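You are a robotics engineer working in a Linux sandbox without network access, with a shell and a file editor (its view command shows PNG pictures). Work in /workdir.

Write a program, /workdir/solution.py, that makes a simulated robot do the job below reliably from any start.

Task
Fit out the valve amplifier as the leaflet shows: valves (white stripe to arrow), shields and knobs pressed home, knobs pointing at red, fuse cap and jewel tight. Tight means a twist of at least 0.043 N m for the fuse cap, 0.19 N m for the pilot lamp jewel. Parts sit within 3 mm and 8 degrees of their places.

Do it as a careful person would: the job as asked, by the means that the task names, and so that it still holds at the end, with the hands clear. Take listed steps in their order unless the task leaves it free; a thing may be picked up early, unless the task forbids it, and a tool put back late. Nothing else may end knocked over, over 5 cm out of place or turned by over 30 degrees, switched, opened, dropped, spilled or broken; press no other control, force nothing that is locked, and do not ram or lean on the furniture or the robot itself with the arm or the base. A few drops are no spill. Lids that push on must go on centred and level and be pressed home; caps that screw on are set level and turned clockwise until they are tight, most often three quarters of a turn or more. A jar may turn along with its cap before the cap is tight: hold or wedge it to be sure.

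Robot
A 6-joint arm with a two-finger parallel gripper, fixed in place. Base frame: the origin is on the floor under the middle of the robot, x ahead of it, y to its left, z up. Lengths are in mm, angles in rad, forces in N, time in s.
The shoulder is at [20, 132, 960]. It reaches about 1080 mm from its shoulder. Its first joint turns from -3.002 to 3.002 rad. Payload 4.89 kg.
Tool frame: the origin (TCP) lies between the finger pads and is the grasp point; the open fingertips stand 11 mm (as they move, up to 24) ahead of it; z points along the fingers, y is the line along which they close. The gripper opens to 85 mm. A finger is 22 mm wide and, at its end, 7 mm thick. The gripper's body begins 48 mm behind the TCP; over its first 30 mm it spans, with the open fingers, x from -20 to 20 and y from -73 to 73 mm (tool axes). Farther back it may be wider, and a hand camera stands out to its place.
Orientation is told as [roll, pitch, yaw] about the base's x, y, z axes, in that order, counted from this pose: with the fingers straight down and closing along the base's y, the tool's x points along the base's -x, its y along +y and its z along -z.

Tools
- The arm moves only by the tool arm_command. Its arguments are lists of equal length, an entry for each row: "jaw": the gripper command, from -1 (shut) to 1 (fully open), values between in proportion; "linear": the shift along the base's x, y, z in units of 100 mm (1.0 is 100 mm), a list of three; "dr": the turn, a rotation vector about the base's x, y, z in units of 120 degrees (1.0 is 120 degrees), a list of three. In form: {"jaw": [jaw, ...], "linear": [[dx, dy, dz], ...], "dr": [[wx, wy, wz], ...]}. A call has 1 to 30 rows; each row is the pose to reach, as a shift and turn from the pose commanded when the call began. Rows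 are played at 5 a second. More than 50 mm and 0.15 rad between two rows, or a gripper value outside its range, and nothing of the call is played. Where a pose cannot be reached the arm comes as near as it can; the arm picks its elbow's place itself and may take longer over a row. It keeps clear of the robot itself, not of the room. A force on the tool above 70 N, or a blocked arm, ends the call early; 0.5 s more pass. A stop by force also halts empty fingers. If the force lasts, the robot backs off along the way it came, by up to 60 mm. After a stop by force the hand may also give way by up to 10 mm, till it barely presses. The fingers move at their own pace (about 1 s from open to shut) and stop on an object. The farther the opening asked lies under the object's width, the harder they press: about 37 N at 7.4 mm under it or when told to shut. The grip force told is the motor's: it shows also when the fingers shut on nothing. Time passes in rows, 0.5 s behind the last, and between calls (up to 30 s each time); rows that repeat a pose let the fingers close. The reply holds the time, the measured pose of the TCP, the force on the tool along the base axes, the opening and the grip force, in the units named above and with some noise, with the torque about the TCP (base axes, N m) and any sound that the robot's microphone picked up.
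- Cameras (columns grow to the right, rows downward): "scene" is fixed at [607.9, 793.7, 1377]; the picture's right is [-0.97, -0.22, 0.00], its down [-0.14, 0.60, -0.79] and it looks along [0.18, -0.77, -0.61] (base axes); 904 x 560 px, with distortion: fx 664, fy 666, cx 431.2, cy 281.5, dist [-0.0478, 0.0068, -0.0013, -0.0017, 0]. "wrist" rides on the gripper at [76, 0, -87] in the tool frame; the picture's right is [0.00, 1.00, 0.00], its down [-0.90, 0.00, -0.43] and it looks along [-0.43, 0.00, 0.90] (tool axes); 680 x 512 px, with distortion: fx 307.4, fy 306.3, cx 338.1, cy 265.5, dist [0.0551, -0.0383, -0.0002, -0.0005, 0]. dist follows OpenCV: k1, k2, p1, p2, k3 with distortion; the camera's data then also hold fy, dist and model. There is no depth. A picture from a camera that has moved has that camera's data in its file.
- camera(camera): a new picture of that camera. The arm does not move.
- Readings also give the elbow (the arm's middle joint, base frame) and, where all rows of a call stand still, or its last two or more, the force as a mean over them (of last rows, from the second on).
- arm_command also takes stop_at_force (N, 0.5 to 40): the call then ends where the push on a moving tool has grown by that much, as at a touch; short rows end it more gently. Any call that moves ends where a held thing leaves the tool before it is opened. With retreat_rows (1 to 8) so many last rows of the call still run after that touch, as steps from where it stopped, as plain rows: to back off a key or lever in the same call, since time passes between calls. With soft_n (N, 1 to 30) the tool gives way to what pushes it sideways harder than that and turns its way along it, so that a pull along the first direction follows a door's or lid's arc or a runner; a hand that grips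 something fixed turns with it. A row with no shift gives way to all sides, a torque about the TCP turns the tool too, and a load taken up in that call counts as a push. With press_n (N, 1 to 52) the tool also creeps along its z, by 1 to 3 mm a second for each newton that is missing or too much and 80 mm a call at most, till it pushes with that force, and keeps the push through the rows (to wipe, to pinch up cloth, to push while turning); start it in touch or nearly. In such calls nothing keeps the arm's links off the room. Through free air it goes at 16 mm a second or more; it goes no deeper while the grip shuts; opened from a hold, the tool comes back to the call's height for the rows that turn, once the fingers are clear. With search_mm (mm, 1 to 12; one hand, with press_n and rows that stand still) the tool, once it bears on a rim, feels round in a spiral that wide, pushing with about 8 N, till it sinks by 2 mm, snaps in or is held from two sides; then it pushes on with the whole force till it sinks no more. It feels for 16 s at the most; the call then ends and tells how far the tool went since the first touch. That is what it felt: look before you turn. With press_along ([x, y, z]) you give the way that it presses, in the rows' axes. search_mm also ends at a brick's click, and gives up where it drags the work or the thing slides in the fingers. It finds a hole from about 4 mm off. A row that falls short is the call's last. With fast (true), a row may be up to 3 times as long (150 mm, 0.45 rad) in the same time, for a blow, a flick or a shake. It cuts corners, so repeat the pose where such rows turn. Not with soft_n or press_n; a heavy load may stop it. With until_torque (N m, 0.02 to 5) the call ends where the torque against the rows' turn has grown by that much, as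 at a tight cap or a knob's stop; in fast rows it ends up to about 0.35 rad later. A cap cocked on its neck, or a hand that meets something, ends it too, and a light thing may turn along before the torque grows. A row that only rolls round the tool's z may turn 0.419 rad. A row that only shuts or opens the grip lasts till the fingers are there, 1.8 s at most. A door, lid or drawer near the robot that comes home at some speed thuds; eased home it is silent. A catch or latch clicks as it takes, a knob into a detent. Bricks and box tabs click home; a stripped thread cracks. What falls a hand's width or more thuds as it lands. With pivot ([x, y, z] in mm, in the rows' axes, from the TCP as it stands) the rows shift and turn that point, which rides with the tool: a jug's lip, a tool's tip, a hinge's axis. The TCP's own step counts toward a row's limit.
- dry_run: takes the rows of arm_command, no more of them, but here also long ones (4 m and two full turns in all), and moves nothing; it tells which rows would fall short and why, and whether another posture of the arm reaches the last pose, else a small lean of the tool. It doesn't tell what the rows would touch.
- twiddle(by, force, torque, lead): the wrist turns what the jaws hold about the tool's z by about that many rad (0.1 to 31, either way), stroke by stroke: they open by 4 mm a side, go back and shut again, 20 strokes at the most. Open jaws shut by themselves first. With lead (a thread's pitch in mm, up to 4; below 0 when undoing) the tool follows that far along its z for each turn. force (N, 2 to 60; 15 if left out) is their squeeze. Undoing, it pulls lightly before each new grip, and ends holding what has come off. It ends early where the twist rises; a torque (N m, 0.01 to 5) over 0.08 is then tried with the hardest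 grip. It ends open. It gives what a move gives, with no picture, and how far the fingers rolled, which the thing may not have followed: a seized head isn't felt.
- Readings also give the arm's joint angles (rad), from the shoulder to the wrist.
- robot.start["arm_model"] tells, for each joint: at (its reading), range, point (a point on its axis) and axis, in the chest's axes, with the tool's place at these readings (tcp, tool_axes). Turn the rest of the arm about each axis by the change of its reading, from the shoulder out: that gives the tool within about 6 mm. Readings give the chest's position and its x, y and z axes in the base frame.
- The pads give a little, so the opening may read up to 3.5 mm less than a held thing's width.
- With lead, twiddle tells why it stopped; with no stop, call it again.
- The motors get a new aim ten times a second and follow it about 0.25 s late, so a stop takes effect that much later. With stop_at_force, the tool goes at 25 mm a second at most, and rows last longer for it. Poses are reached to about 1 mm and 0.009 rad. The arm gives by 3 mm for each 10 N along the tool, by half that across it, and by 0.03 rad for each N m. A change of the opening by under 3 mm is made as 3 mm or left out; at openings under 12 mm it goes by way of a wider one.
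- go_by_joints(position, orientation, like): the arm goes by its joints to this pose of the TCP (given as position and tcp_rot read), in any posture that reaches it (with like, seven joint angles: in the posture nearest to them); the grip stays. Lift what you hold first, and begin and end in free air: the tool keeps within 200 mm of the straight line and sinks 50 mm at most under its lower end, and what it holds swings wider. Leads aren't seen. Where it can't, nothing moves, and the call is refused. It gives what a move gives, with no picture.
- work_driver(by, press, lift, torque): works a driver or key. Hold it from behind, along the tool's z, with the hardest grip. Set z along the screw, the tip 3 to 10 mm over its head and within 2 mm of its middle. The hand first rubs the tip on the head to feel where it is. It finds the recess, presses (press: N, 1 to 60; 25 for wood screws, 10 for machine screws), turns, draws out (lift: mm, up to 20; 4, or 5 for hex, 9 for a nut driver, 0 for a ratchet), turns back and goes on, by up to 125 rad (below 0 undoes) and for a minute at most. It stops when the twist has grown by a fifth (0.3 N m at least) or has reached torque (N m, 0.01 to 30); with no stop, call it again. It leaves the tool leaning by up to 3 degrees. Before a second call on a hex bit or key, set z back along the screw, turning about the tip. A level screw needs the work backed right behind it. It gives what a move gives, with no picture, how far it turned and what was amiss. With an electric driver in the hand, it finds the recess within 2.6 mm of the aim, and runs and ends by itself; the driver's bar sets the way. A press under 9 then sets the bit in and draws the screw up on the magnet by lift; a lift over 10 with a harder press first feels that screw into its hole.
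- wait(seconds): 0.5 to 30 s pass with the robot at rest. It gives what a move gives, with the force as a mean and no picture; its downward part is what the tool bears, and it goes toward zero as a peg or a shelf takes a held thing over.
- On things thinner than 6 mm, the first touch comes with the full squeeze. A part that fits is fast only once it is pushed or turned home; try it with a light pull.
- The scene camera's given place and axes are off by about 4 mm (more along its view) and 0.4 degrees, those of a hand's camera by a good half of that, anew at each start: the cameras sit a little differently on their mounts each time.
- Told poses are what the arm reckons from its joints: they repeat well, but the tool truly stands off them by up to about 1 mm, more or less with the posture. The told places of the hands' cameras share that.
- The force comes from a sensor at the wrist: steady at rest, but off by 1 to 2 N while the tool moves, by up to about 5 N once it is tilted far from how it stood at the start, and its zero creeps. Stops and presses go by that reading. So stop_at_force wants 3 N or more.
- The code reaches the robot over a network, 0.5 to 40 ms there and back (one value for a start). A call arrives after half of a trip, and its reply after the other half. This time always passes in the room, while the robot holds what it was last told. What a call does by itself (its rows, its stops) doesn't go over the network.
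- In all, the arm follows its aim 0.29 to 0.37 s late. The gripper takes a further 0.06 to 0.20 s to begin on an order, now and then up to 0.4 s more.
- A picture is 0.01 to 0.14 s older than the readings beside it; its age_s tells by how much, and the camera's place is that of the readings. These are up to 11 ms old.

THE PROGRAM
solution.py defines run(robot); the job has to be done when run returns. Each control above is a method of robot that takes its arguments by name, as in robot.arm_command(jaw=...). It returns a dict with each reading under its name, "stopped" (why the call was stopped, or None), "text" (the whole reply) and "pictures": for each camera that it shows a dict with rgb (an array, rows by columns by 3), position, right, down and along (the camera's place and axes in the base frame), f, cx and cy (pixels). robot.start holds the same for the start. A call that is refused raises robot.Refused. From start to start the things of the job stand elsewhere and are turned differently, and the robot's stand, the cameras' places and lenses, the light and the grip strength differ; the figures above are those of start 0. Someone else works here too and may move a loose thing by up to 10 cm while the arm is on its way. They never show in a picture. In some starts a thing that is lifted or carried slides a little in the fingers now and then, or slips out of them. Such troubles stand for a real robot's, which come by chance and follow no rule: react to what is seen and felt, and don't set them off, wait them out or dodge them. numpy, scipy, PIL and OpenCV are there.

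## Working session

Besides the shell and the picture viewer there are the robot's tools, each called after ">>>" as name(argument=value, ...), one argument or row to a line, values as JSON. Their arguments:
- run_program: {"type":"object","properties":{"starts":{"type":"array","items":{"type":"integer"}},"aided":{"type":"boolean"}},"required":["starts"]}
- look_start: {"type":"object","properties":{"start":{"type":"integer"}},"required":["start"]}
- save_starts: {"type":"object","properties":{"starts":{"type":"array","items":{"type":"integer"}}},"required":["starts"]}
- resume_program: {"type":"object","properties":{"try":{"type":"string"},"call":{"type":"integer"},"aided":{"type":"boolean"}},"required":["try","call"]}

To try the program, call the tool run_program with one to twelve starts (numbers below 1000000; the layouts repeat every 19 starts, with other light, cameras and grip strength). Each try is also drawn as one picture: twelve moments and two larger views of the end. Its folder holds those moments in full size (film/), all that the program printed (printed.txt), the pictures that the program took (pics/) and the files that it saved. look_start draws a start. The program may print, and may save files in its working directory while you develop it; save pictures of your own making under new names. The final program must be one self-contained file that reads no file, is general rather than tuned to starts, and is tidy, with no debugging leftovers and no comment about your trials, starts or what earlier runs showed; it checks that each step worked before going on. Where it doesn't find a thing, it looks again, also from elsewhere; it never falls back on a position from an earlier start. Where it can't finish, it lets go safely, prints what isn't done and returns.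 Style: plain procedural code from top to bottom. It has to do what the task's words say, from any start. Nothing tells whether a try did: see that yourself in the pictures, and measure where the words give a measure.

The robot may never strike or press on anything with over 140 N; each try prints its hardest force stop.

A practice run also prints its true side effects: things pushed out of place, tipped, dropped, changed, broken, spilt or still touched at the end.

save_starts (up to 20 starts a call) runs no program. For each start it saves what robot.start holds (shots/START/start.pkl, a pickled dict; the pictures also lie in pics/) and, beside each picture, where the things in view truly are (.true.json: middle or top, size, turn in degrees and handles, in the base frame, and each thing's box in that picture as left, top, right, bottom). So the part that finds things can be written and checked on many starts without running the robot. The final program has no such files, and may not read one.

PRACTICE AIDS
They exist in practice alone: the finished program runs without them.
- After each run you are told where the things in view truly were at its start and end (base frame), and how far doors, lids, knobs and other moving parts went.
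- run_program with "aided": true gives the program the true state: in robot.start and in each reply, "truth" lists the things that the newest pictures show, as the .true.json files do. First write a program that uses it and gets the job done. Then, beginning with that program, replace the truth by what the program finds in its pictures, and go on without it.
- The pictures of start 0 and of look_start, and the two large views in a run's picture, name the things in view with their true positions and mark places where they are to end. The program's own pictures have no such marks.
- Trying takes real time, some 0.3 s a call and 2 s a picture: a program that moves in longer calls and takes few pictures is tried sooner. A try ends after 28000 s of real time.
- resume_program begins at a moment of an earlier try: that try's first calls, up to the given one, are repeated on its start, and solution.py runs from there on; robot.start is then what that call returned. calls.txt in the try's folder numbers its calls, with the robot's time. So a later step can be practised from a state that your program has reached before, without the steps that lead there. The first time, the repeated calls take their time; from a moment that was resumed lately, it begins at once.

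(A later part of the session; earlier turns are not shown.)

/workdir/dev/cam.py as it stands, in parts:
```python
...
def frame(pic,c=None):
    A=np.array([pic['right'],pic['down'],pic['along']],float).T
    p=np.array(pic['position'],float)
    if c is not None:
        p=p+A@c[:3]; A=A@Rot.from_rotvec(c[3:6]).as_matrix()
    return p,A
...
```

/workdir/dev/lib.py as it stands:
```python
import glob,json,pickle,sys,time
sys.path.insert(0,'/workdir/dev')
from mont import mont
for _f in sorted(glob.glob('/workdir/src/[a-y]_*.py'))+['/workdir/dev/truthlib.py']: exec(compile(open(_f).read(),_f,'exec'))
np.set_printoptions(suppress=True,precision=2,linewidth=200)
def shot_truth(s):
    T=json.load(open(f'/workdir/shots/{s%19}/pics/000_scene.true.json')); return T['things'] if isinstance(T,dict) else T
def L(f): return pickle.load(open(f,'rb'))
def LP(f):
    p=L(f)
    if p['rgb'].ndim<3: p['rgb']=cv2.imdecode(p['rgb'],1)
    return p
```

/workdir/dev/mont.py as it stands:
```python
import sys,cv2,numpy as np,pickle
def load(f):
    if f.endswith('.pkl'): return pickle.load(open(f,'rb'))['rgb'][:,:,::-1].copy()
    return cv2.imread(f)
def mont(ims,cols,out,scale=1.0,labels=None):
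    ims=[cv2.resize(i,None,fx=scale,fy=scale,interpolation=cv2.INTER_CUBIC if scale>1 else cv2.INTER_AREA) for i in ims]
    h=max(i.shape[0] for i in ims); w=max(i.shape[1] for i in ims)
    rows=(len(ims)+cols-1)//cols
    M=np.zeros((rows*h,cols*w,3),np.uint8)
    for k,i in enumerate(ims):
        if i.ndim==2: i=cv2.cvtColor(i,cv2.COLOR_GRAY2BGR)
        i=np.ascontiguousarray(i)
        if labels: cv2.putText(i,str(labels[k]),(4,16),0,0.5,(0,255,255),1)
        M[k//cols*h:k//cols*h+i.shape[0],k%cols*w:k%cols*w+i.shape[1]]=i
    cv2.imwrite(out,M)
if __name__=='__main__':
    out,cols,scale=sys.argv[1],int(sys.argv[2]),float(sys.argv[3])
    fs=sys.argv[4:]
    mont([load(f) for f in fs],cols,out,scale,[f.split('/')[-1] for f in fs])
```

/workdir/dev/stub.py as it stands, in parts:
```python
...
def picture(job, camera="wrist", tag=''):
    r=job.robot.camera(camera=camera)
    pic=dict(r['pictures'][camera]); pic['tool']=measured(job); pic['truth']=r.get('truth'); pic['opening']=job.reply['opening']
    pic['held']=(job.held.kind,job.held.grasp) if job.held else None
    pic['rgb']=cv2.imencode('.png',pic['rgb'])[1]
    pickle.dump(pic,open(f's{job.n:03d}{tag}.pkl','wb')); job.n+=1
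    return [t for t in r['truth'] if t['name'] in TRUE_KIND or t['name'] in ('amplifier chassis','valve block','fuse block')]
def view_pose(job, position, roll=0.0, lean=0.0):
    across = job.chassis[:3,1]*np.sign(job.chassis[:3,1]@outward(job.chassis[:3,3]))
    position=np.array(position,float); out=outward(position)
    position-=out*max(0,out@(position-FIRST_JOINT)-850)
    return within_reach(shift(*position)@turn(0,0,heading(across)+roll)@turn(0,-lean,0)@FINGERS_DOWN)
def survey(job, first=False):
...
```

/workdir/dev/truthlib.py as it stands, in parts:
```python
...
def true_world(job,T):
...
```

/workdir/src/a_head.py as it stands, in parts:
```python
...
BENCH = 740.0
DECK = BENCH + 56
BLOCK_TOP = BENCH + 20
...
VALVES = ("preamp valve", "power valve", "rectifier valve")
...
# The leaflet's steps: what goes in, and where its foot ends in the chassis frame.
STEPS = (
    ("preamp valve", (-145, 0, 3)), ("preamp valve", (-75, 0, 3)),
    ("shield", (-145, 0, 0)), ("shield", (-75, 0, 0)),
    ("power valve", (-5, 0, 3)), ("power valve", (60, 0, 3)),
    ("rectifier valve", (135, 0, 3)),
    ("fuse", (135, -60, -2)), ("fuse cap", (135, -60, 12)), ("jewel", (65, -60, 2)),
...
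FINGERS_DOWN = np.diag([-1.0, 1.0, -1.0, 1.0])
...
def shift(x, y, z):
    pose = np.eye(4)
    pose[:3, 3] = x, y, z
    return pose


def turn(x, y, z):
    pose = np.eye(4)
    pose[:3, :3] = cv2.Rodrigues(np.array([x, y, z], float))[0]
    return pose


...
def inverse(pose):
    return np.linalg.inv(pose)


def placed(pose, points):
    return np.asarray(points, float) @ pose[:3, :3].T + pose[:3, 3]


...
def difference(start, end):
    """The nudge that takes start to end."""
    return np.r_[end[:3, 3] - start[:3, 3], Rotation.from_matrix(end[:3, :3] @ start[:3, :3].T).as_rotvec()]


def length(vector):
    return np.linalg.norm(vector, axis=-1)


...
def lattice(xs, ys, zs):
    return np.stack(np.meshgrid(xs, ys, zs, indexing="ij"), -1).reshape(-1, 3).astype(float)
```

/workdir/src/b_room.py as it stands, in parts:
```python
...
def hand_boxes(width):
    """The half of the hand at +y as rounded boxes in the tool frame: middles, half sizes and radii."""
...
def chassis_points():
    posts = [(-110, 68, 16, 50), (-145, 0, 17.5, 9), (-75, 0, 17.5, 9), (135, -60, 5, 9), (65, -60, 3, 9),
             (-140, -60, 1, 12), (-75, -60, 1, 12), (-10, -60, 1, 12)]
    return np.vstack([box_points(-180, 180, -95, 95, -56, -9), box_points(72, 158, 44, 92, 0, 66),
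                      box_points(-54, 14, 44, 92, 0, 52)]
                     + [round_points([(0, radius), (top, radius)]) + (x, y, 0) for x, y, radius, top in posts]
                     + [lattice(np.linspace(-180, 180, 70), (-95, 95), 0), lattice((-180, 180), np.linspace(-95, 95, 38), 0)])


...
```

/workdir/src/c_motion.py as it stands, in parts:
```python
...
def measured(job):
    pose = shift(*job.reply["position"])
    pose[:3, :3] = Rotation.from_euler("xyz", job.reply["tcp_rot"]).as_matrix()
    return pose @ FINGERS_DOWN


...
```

View /workdir/v/a.png

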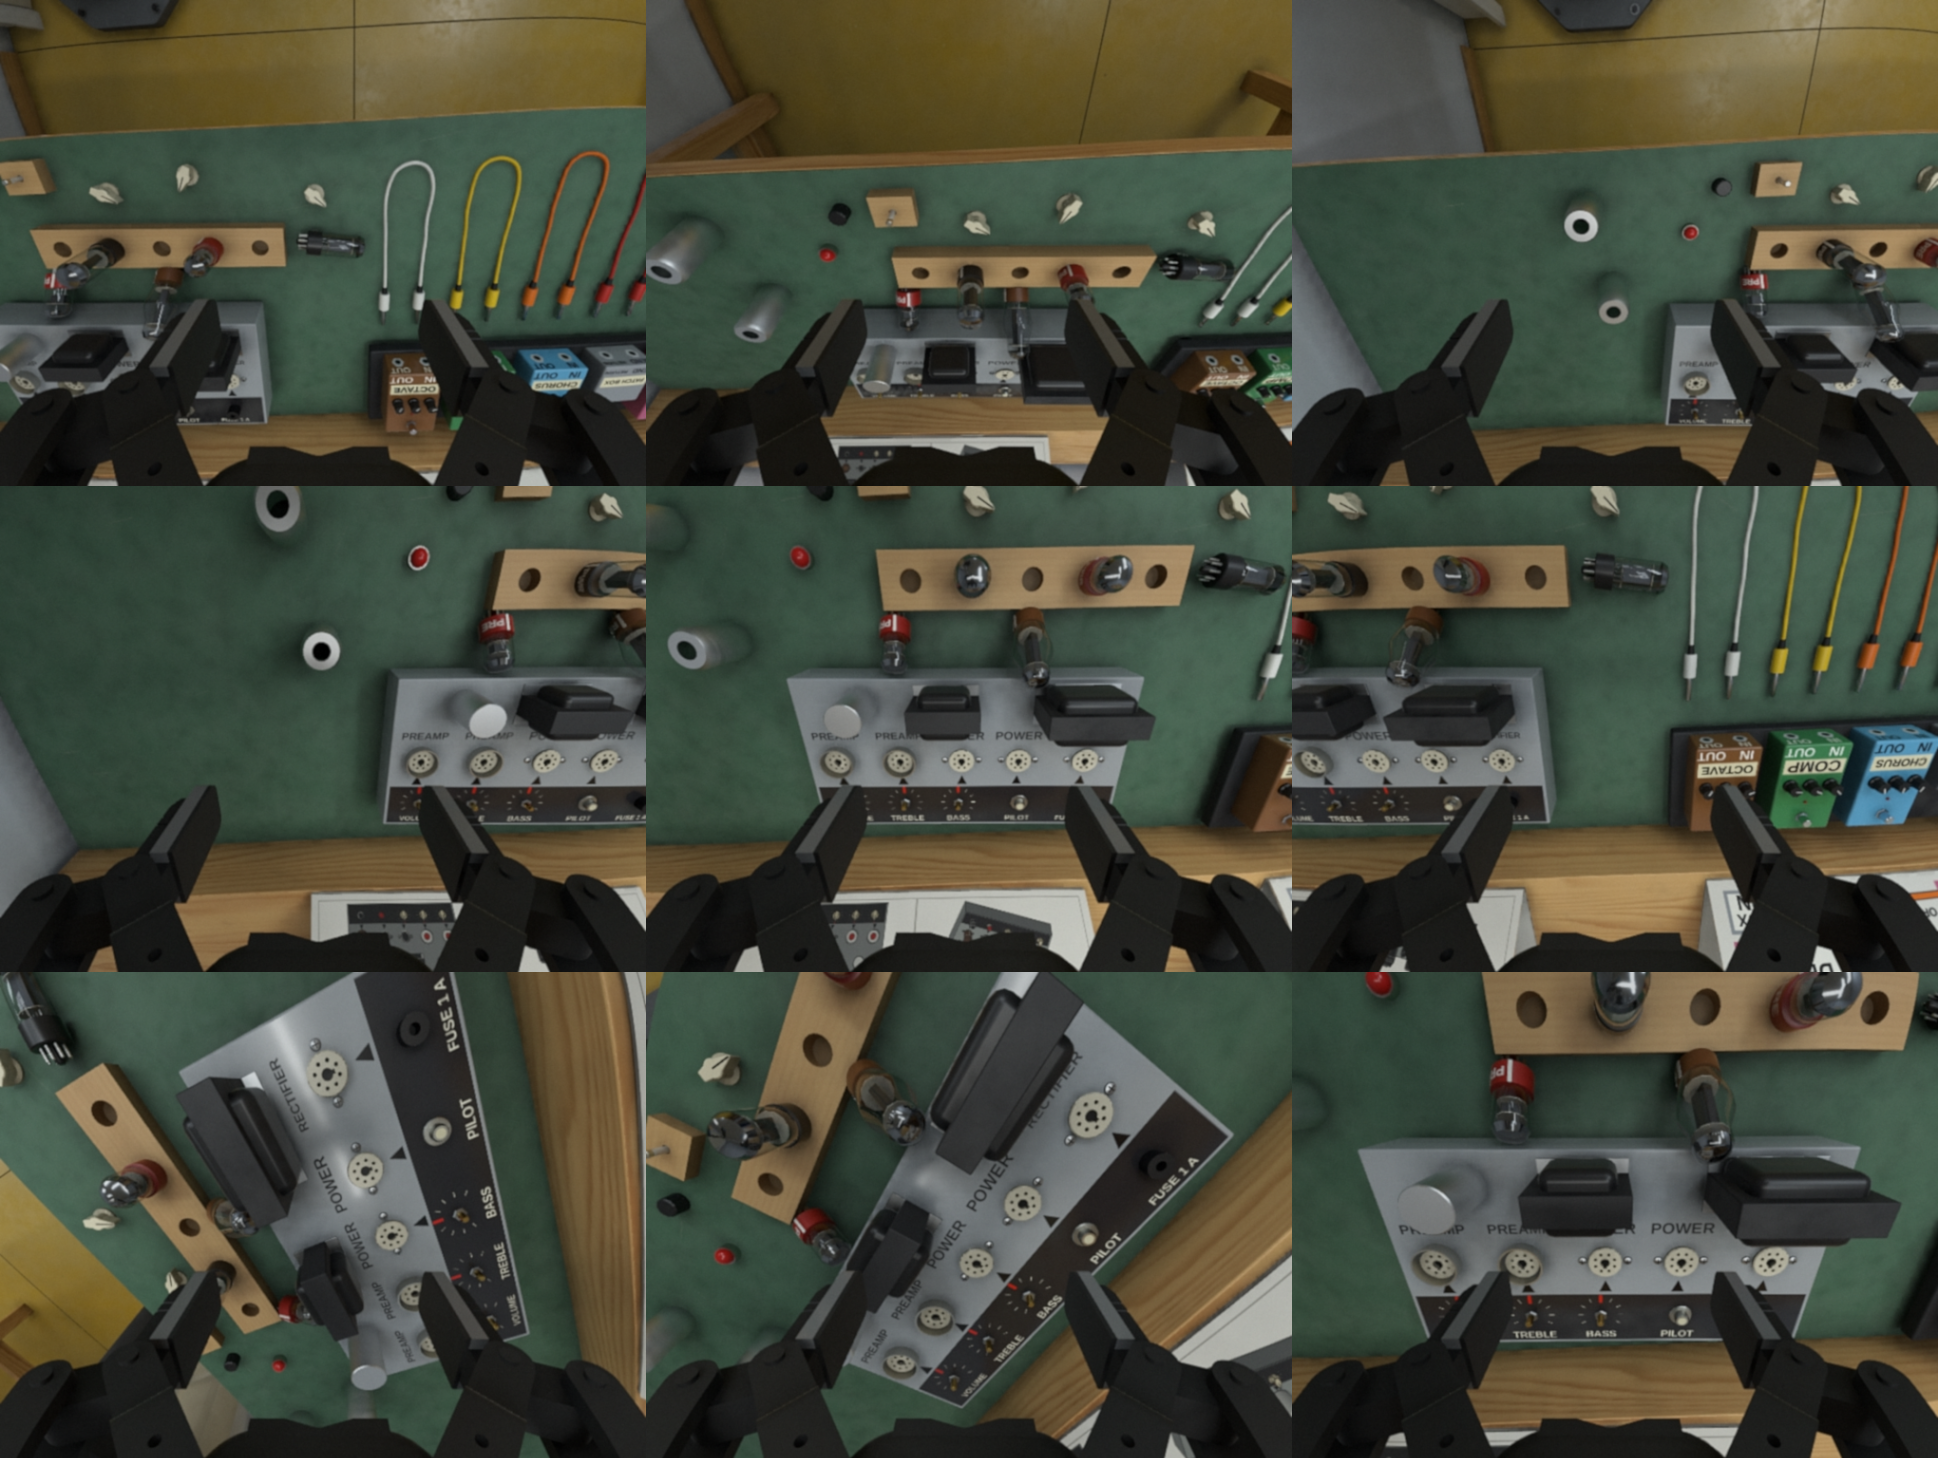

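```bash
cd /workdir && export OMP_NUM_THREADS=1 && cat > src/d_pictures.py <<'E'
# ---------------------------------------------------------------- pictures

def view_of(job, shot, camera):
    """A picture without its distortion, with the hand and the blank border marked as hidden."""
    lens = np.array([[shot["f"], 0, shot["cx"]], [0, shot.get("fy", shot["f"]), shot["cy"]], [0, 0, 1]])
    distortion = np.array(shot.get("dist", np.zeros(5)), float)
    rgb = np.ascontiguousarray(shot["rgb"], np.uint8)
    view = Record(rgb=cv2.undistort(rgb, lens, distortion).astype(np.float32), lens=lens, told=np.eye(4))
    view.told[:3] = np.transpose([shot["right"], shot["down"], shot["along"], shot["position"]])
    set_mount(view, job.mount if camera == "wrist" else np.zeros(6))
    hidden = np.uint8(cv2.undistort(np.full(rgb.shape[:2], 255, np.uint8), lens, distortion) < 250)
    if camera == "wrist":
        middles, halves, _ = hand_boxes(job.reply["opening"])
        for middle, half in zip(middles[:6], halves):
            for side in (1, -1):
                corners = (middle + half * lattice((-1, 1), (-1, 1), (-1, 1))) * (1, side, 1)
                paint(hidden, pixels(view, placed(measured(job), corners)), 1)
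    view.hidden = cv2.dilate(hidden, np.ones((5, 5), np.uint8)) > 0
    return view


def take_picture(job, camera="wrist"):
    return view_of(job, job.robot.camera(camera=camera)["pictures"][camera], camera)


def set_mount(view, mount):
    """Places the camera: mount is how far it sits from its told pose, in its own axes."""
    view.pose = view.told @ shift(*mount[:3]) @ turn(*mount[3:])
    view.matrix = view.lens @ inverse(view.pose)[:3]


def pixels(view, points):
    seen = points @ view.matrix[:, :3].T + view.matrix[:, 3]
    return seen[..., :2] / np.maximum(seen[..., 2:], 10)


def paint(image, corners, value):
    cv2.fillConvexPoly(image, cv2.convexHull(np.int32(np.clip(corners, -8000, 8000) * 16)), value, shift=4)


def sampled(view, image, points):
    """The image's values at a grid of points in the room, and whether each is in sight."""
    spots = np.float32(np.clip(pixels(view, points), -9, 9999))
    ahead = (points - view.pose[:3, 3]) @ view.pose[:3, 2] > 10
    in_sight = cv2.remap(np.uint8(~view.hidden), spots, None, cv2.INTER_NEAREST) > 0
    return cv2.remap(image, spots, None, cv2.INTER_LINEAR), in_sight & ahead


def sheet(half_x, half_y, step):
    """A level grid of points round the origin, x along its rows."""
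    xs, ys = np.meshgrid(np.arange(-half_x, half_x + step / 2, step), np.arange(-half_y, half_y + step / 2, step))
    return np.dstack([xs, ys, np.zeros_like(xs)])


# ---------------------------------------------------------------- finding the chassis

SOCKETS = [place[0] for kind, place in STEPS if kind in VALVES]
SHAFTS = [place[0] for kind, place in STEPS if kind == "knob"]
# Patches of the deck that are easy to match: middle and half size.
LANDMARKS = ([((x, 0, 3), (10.5, 10.5)) for x in SOCKETS] + [((x, -29, 0), (10, 10)) for x in SOCKETS]
             + [((x + side, -58, 0), (7, 16)) for x in SHAFTS for side in (-19, 19)])


def deck_shade(points):
    """How bright the deck is in red light at these points of the chassis frame."""
    x, y = points[..., 0], points[..., 1]
    shade = np.where((np.abs(x) < 180) & (np.abs(y) < 95), 0.6, 0.25)
    shade[(np.abs(x) < 176) & (np.abs(y + 63.5) < 27.5)] = 0.15
    shade[((np.abs(x - 115) < 43) | (np.abs(x + 20) < 34)) & (np.abs(y - 68) < 22)] = 0.15
    for socket in SOCKETS:
        spot = x - socket + 1j * y
        pin = 8.75 * np.exp(1j * (np.floor(np.angle(spot) * 4 / np.pi) + 0.5) * np.pi / 4)
        shade[np.abs(spot) < 14.3] = 0.85
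        shade[(np.abs(spot) < 4) | (np.abs(spot - pin) < 1.4) | (np.abs(spot + 4.3j) < 1.3)] = 0.15
        shade[(y > -33) & (y < -21 - 2 * np.abs(x - socket))] = 0.15
    for shaft in SHAFTS:
        spot = y + 60 + 1j * (x - shaft)
        tick = spot * np.exp(-1j * np.clip(np.round(np.angle(spot) * 6 / np.pi), -4, 4) * np.pi / 6)
        shade[(np.abs(tick.real - 18.75) < 2.25) & (np.abs(tick.imag) < 0.6)] = 0.85
    return np.float32(shade)


def spot_chassis(view):
    """The chassis pose that best matches a picture, and how well it does."""
    step, middle = 4.0, np.array([600, 0, DECK])
    red, in_sight = sampled(view, cv2.GaussianBlur(view.rgb[..., 0], (0, 0), 1), sheet(800, 1200, step) + middle)
    red = np.where(in_sight, red, np.median(view.rgb[..., 0])) + np.float32(np.indices(red.shape).sum(0) % 2 * 8)
    best = (-1, None)
    for yaw in np.radians(np.arange(0, 360, 3)):
        local = placed(turn(0, 0, -yaw), sheet(220, 220, step))
        mask = np.float32((np.abs(local[..., 0]) < 190) & (np.abs(local[..., 1]) < 100))
        match = cv2.matchTemplate(red, cv2.GaussianBlur(deck_shade(local), (0, 0), 0.8), cv2.TM_CCOEFF_NORMED, mask=mask)
        _, score, _, (column, row) = cv2.minMaxLoc(np.nan_to_num(match, posinf=0, neginf=0))
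        if score > best[0]:
            best = (score, shift(*(middle + (column * step - 580, row * step - 980, 0))) @ turn(0, 0, yaw))
    return best


def sight_landmarks(view, chassis, reach):
    """The landmarks found within reach mm of where they should be, each as its chassis point and its pixel."""
    found, step = [], 0.5
    for middle, (half_x, half_y) in LANDMARKS:
        patch, in_sight = sampled(view, view.rgb, placed(chassis, sheet(half_x + reach, half_y + reach, step) + middle))
        if in_sight.mean() < 0.5:
            continue
        blur = length(placed(chassis, middle) - view.pose[:3, 3]) / view.lens[0, 0] * 0.7
        fine = cv2.GaussianBlur(deck_shade(sheet(half_x, half_y, step / 3) + middle), (0, 0), 3 * blur / step)
        match = cv2.matchTemplate(patch[..., 0].copy(), fine[::3, ::3].copy(), cv2.TM_CCOEFF_NORMED)
        _, score, _, peak = cv2.minMaxLoc(cv2.resize(match, None, fx=5, fy=5, interpolation=cv2.INTER_LANCZOS4))
        offset = (np.array(peak) - 2) / 5 * step - reach
        if score > (0.93 if middle[1] == -29 else 0.75) and np.abs(offset).max() < reach - step:
            found.append((middle, pixels(view, placed(chassis, np.r_[offset, 0] + middle))))
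    return found


def locate_chassis(job, views, reaches, calibrate=False):
    """Refines the chassis pose, and if asked the wrist camera's mount, from the landmarks. Tells how many agree."""
    agreeing = 0
    for reach in reaches:
        sightings = [(view, sight_landmarks(view, job.chassis, reach)) for view in views]
        sightings = [(view, *map(np.array, zip(*found))) for view, found in sightings if found]
        if not sightings:
            return 0
        leeway = np.r_[reach / 3, reach / 3, reach / 1000, np.repeat((2.5, 0.005), 3) * calibrate]

        def errors(guess):
            change = guess * leeway
            chassis = job.chassis @ shift(*change[:2], 0) @ turn(0, 0, change[2])
            for view in views:
                set_mount(view, job.mount + change[3:])
            misses = [pixels(view, placed(chassis, points)) - spots for view, points, spots in sightings]
            return np.r_[np.vstack(misses).ravel(), guess]

        best = least_squares(errors, np.zeros(9), loss="soft_l1" if reach > 6 else "cauchy").x
        agreeing = int((length(errors(best)[:-9].reshape(-1, 2)) < 2.5).sum())
        change = best * leeway
        job.chassis, job.mount = job.chassis @ shift(*change[:2], 0) @ turn(0, 0, change[2]), job.mount + change[3:]
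    return agreeing


E
cat >> dev/lib.py <<'E'
def VW(job,f):
    p=LP(f); T=p['tool']
    job.reply=dict(position=T[:3,3],tcp_rot=Rotation.from_matrix((T@FINGERS_DOWN)[:3,:3]).as_euler('xyz'),opening=p['opening'])
    v=view_of(job,p,'scene' if 'scene' in f else 'wrist'); v.truth=p['truth']; v.tool=T; v.held=p['held']; v.file=f
    return v
RUNS={int(d.split('start')[1]):d for d in sorted(glob.glob('/workdir/runs/009_*')+glob.glob('/workdir/runs/010_*')+glob.glob('/workdir/runs/011_*'))}
E
cat > dev/t2.py <<'E'
from lib import *
for s in range(20):
    job=Record(fitted=[],mount=np.zeros(6)); true_world(job,shot_truth(s)); C=job.chassis
    st=L(f'../shots/{s}/start.pkl'); t0=time.time()
    sc,P=spot_chassis(view_of(job,st['pictures']['scene'],'scene')); d=difference(C,P)
    print(s,round(sc,2),d[:2].round(),np.degrees(d[5]).round(1),round(time.time()-t0,1),end=' | ')
    if s in RUNS:
        job.chassis=P; V=[VW(job,f) for f in sorted(glob.glob(RUNS[s]+'/s*survey.pkl'))]; t0=time.time()
        n=locate_chassis(job,V,(24,8,3),True); d=difference(C,job.chassis)
        F=[(v,m,px) for v in V for m,px in sight_landmarks(v,job.chassis,3)]
        r=np.array([length(pixels(v,placed(job.chassis,m))-px) for v,m,px in F]); ty=np.array([m[1] for v,m,px in F])
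        print(n,len(F),d[:2],np.degrees(d[5]).round(1),job.mount*[1,1,1,1000,1000,1000],[(int((ty==y).sum()),round(float(np.median(r[ty==y])),2)) for y in (0,-29,-58)],round(time.time()-t0,1),end='')
        pickle.dump((job.chassis,job.mount),open(RUNS[s]+'/cal.pkl','wb'))
    print()
E
cd dev && python3 t2.py
```

```text
0 0.71 [-316. -394.] 3.0 2.3 | 0 0 [-316. -394.] 3.0 [0. 0. 0. 0. 0. 0.] [(0, nan), (0, nan), (0, nan)] 0.3
1 0.82 [-2. -6.] -1.0 2.3 | 88 88 [ 2.05 -0.65] -0.4 [ 0.86 -1.5  -3.01 -0.2   2.49 -5.24] [(33, 0.46), (17, 0.51), (38, 0.24)] 2.3
2 0.78 [6. 5.] 1.0 2.4 | 82 82 [ 0.45 -1.72] 0.2 [-0.56  0.64  1.28  0.98  0.83 -2.6 ] [(33, 0.4), (14, 0.54), (35, 0.2)] 2.3
3 0.76 [-8. -1.] -0.0 2.4 | 86 85 [0.49 0.97] -0.4 [-2.03  1.67 -1.89  0.09  1.3  -1.86] [(33, 0.43), (17, 0.45), (35, 0.24)] 2.4
4 0.81 [ 1. -3.] -0.0 2.4 | 
5 0.78 [-3.  1.] 0.0 2.4 | 
6 0.77 [-7. -7.] 1.0 2.4 | 83 83 [-0.02 -0.15] -0.3 [ 3.2   1.27 -0.18 -2.    1.13 -1.54] [(32, 0.41), (15, 0.47), (36, 0.28)] 2.5
7 0.72 [6. 0.] 1.0 2.3 | 
8 0.77 [ -8. -12.] -0.0 2.3 | 74 74 [-0.94 -1.16] 0.1 [ 0.24  0.8   4.    1.36 -3.   -3.36] [(32, 0.43), (12, 0.49), (30, 0.24)] 2.2
9 0.7 [ 247. -499.] -168.0 2.5 | 
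10 0.69 [-917.  -24.] -15.0 2.4 | 0 0 [-917.  -24.] -15.0 [0. 0. 0. 0. 0. 0.] [(0, nan), (0, nan), (0, nan)] 0.2
11 0.75 [5. 7.] 0.0 2.5 | 59 59 [ 0.56 -0.26] -0.5 [ 1.09 -0.7   2.31 -1.14  4.42  5.47] [(27, 0.37), (7, 0.51), (25, 0.44)] 1.7
12 0.7 [-602.  -59.] -129.0 2.4 | 0 0 [-602.  -59.] -129.0 [0. 0. 0. 0. 0. 0.] [(0, nan), (0, nan), (0, nan)] 0.2
13 0.81 [  5. -14.] -1.0 2.4 | 
14 0.72 [-390. -375.] -4.0 2.4 | 0 0 [-390. -375.] -4.0 [0. 0. 0. 0. 0. 0.] [(0, nan), (0, nan), (0, nan)] 0.3
15 0.78 [ 0. -4.] -0.0 2.3 | 
16 0.77 [-9. -7.] -1.0 2.3 | 
17 0.7 [-611. -210.] 175.0 2.3 | 
18 0.77 [ 4. -3.] -0.0 2.3 | 
19 0.68 [ 276. -550.] -174.0 2.2 | 
numpy/_core/fromnumeric.py:3860: RuntimeWarning: Mean of empty slice.
  return _methods._mean(a, axis=axis, dtype=dtype,
numpy/_core/_methods.py:144: RuntimeWarning: invalid value encountered in scalar divide
  ret = ret.dtype.type(ret / rcount)
```

```bash
cd /workdir/dev && export OMP_NUM_THREADS=1 && cat > t3.py <<'E'
from lib import *
D=[]
for s in RUNS:
    job=Record(fitted=[],mount=np.zeros(6)); true_world(job,shot_truth(s)); C=job.chassis
    V=[VW(job,f) for f in sorted(glob.glob(RUNS[s]+'/s*survey.pkl'))]
    locate_chassis(job,V,(8,3),True); pickle.dump((job.chassis,job.mount),open(RUNS[s]+'/cal.pkl','wb'))
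    S=[(v,*map(np.array,zip(*f))) for v in V if (f:=sight_landmarks(v,job.chassis,3))]
    def err(x,pv=None):
        Cc=job.chassis@shift(x[0],x[1],0)@turn(0,0,x[2]/1e3); out=[]
        for i,(v,P,px) in enumerate(S):
            set_mount(v,job.mount+x[3:9]*[1,1,1,1e-3,1e-3,1e-3]); P=P.astype(float); ty=P[:,1].copy()
            P[ty==0,2]+=x[9]; P[ty==-29,1]+=x[10]; P[ty==-29,2]+=x[11]; P[ty==-58,2]+=x[12]; P[ty==-58,1]+=x[13]
            out.append(pixels(v,placed(Cc,P))-px)
        return np.vstack(out).ravel()
    r=least_squares(err,np.zeros(14),loss='soft_l1',f_scale=.5)
    print(s,r.x[9:],r.x[:9],np.median(length(r.fun.reshape(-1,2))).round(2))
    if s==2:
        G=sheet(185,100,0.25); acc=[]
        for v in V[6:]:
            im,ok=sampled(v,v.rgb,placed(job.chassis,G)); im[~ok]=np.nan; acc.append(im)
        im=np.nan_to_num(np.nanmedian(acc,0))[::-1,:,::-1]
        d=cv2.GaussianBlur(deck_shade(G),(0,0),1.5)[::-1]*200
        cv2.imwrite('../v/a.png',np.vstack([im[300:],np.dstack([d]*3)[300:]]))
E
python3 t3.py 2>&1 | grep -v Warn
```

```text
  im=np.nan_to_num(np.nanmedian(acc,0))[::-1,:,::-1]
[ WARN:0@12.659] global loadsave.cpp:1063 imwrite_ Unsupported depth image for selected encoder is fallbacked to CV_8U.
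0 [17.71 -0.45 16.75 16.79  0.02] [ -0.01   0.06   0.79  -0.     7.55 -15.46   0.58   0.11   0.23] 0.16
1 [ 1.82 -0.34  0.8   0.9   0.04] [-0.04  0.03  0.57 -0.05  0.55 -1.13  0.15  0.18  0.14] 0.14
10 [31.16 -0.36 30.27 30.26 -0.03] [ -0.03   0.11   0.45   0.18  13.08 -27.62  -0.42  -0.39  -0.04] 0.14
11 [87.3  -0.57 86.08 86.51  0.11] [ -0.13  -0.01   1.05   0.3   36.87 -78.22  -1.5   -0.9   -0.19] 0.25
12 [10.56 -0.42  9.46  9.51  0.06] [-0.05 -0.02  1.   -0.05  4.53 -8.92  0.73  0.17  0.11] 0.24
14 [-12.88  -0.47 -13.92 -13.8   -0.02] [-0.03  0.03  0.9   0.11 -5.72 12.1   0.05 -0.42  0.09] 0.18
2 [-48.11  -0.32 -49.27 -48.95   0.03] [ -0.11  -0.01   1.07  -0.09 -20.95  43.93   0.02   0.42   0.08] 0.15
3 [ 1.52 -0.32  0.38  0.56  0.05] [-0.01 -0.01  0.7   0.02  0.6  -0.84  0.88 -0.06  0.04] 0.13
6 [ 1.31 -0.38  0.38  0.27  0.11] [-0.   -0.01  0.52  0.02  0.41 -0.66  0.52 -0.18  0.07] 0.16
8 [32.96 -0.35 31.9  31.73  0.13] [  0.04  -0.05   0.77   0.18  13.8  -29.1   -0.18  -0.65   0.01] 0.16
```

View /workdir/v/a.png

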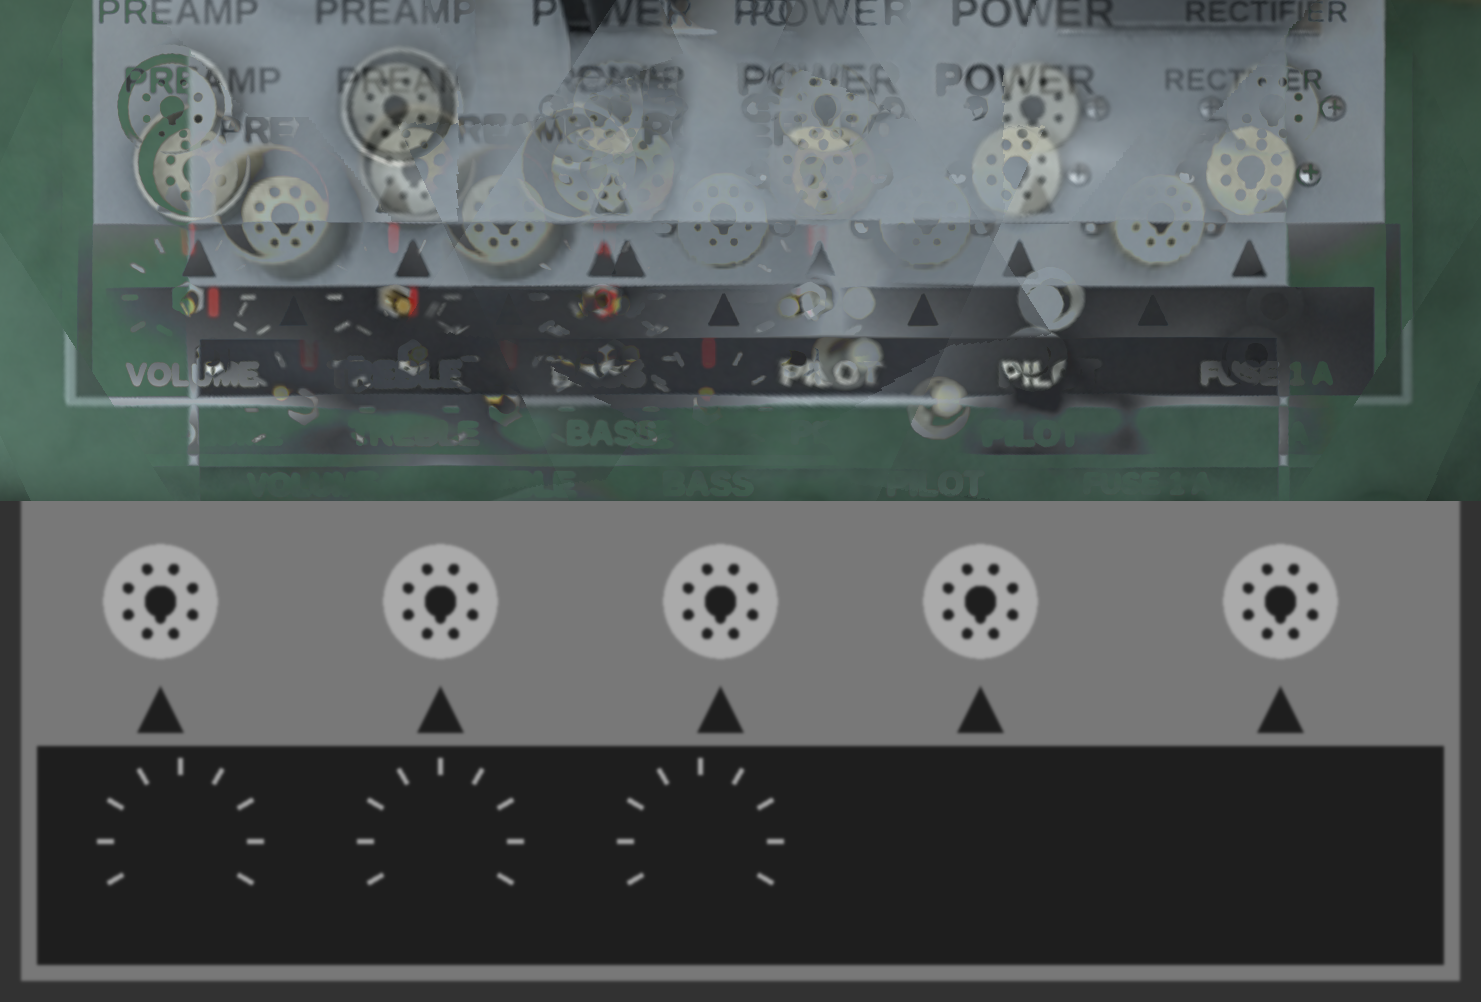

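```bash
cd /workdir && export OMP_NUM_THREADS=1 && python3 - <<'E'
import re
s=open('src/a_head.py').read()
s=s.replace('DECK = BENCH + 56','DECK = BENCH + 55')
a=s.index('STEPS = ('); b=s.index('TIGHT =')
s=s[:a]+re.sub(r', (-?\d+)\)\)',lambda m:', %d))'%(int(m.group(1))+1),s[a:b])+s[b:]
open('src/a_head.py','w').write(s)
s=open('src/d_pictures.py').read()
s=s.replace('((x, 0, 3), (10.5','((x, 0, 4), (10.5').replace('(y > -33) & (y < -21 -','(y > -33.4) & (y < -21.4 -')
open('src/d_pictures.py','w').write(s)
s=open('src/b_room.py').read()
s=s.replace('-95, 95, -56, -9)','-95, 95, -55, -9)').replace('44, 92, 0, 66)','44, 92, 0, 67)').replace('44, 92, 0, 52)','44, 92, 0, 53)')
open('src/b_room.py','w').write(s)
E
cd dev && cat > t3.py <<'E'
from lib import *
for s in RUNS:
    job=Record(fitted=[],mount=np.zeros(6)); true_world(job,shot_truth(s)); C=job.chassis
    V=[VW(job,f) for f in sorted(glob.glob(RUNS[s]+'/s*survey.pkl'))]
    locate_chassis(job,V,(8,3),True); pickle.dump((job.chassis,job.mount),open(RUNS[s]+'/cal.pkl','wb'))
E
python3 t3.py; cat > t4.py <<'E'
from lib import *
ims=[]
for s,tag in ((0,'close'),(0,'held'),(6,'close'),(6,'held')):
    fs=sorted(glob.glob(RUNS[s]+f'/s*{tag}.pkl')); idx=[0,2,4,6,7,8,9,10] if s==0 else [0,2,4,5,6,7,8,9]
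    for i in idx:
        im=LP(fs[i])['rgb'][:,:,::-1]; big=i<idx[4]
        if tag=='close': c=(im[175:335,275:405] if big else im[195:275,308:373])
        else: c=(im[205:405,259:421] if big else im[260:360,300:381])
        ims.append(cv2.resize(c,(243,300),interpolation=cv2.INTER_CUBIC))
mont(ims,8,'../v/a.png')
E
python3 t4.py
```

```text
(no output)
```

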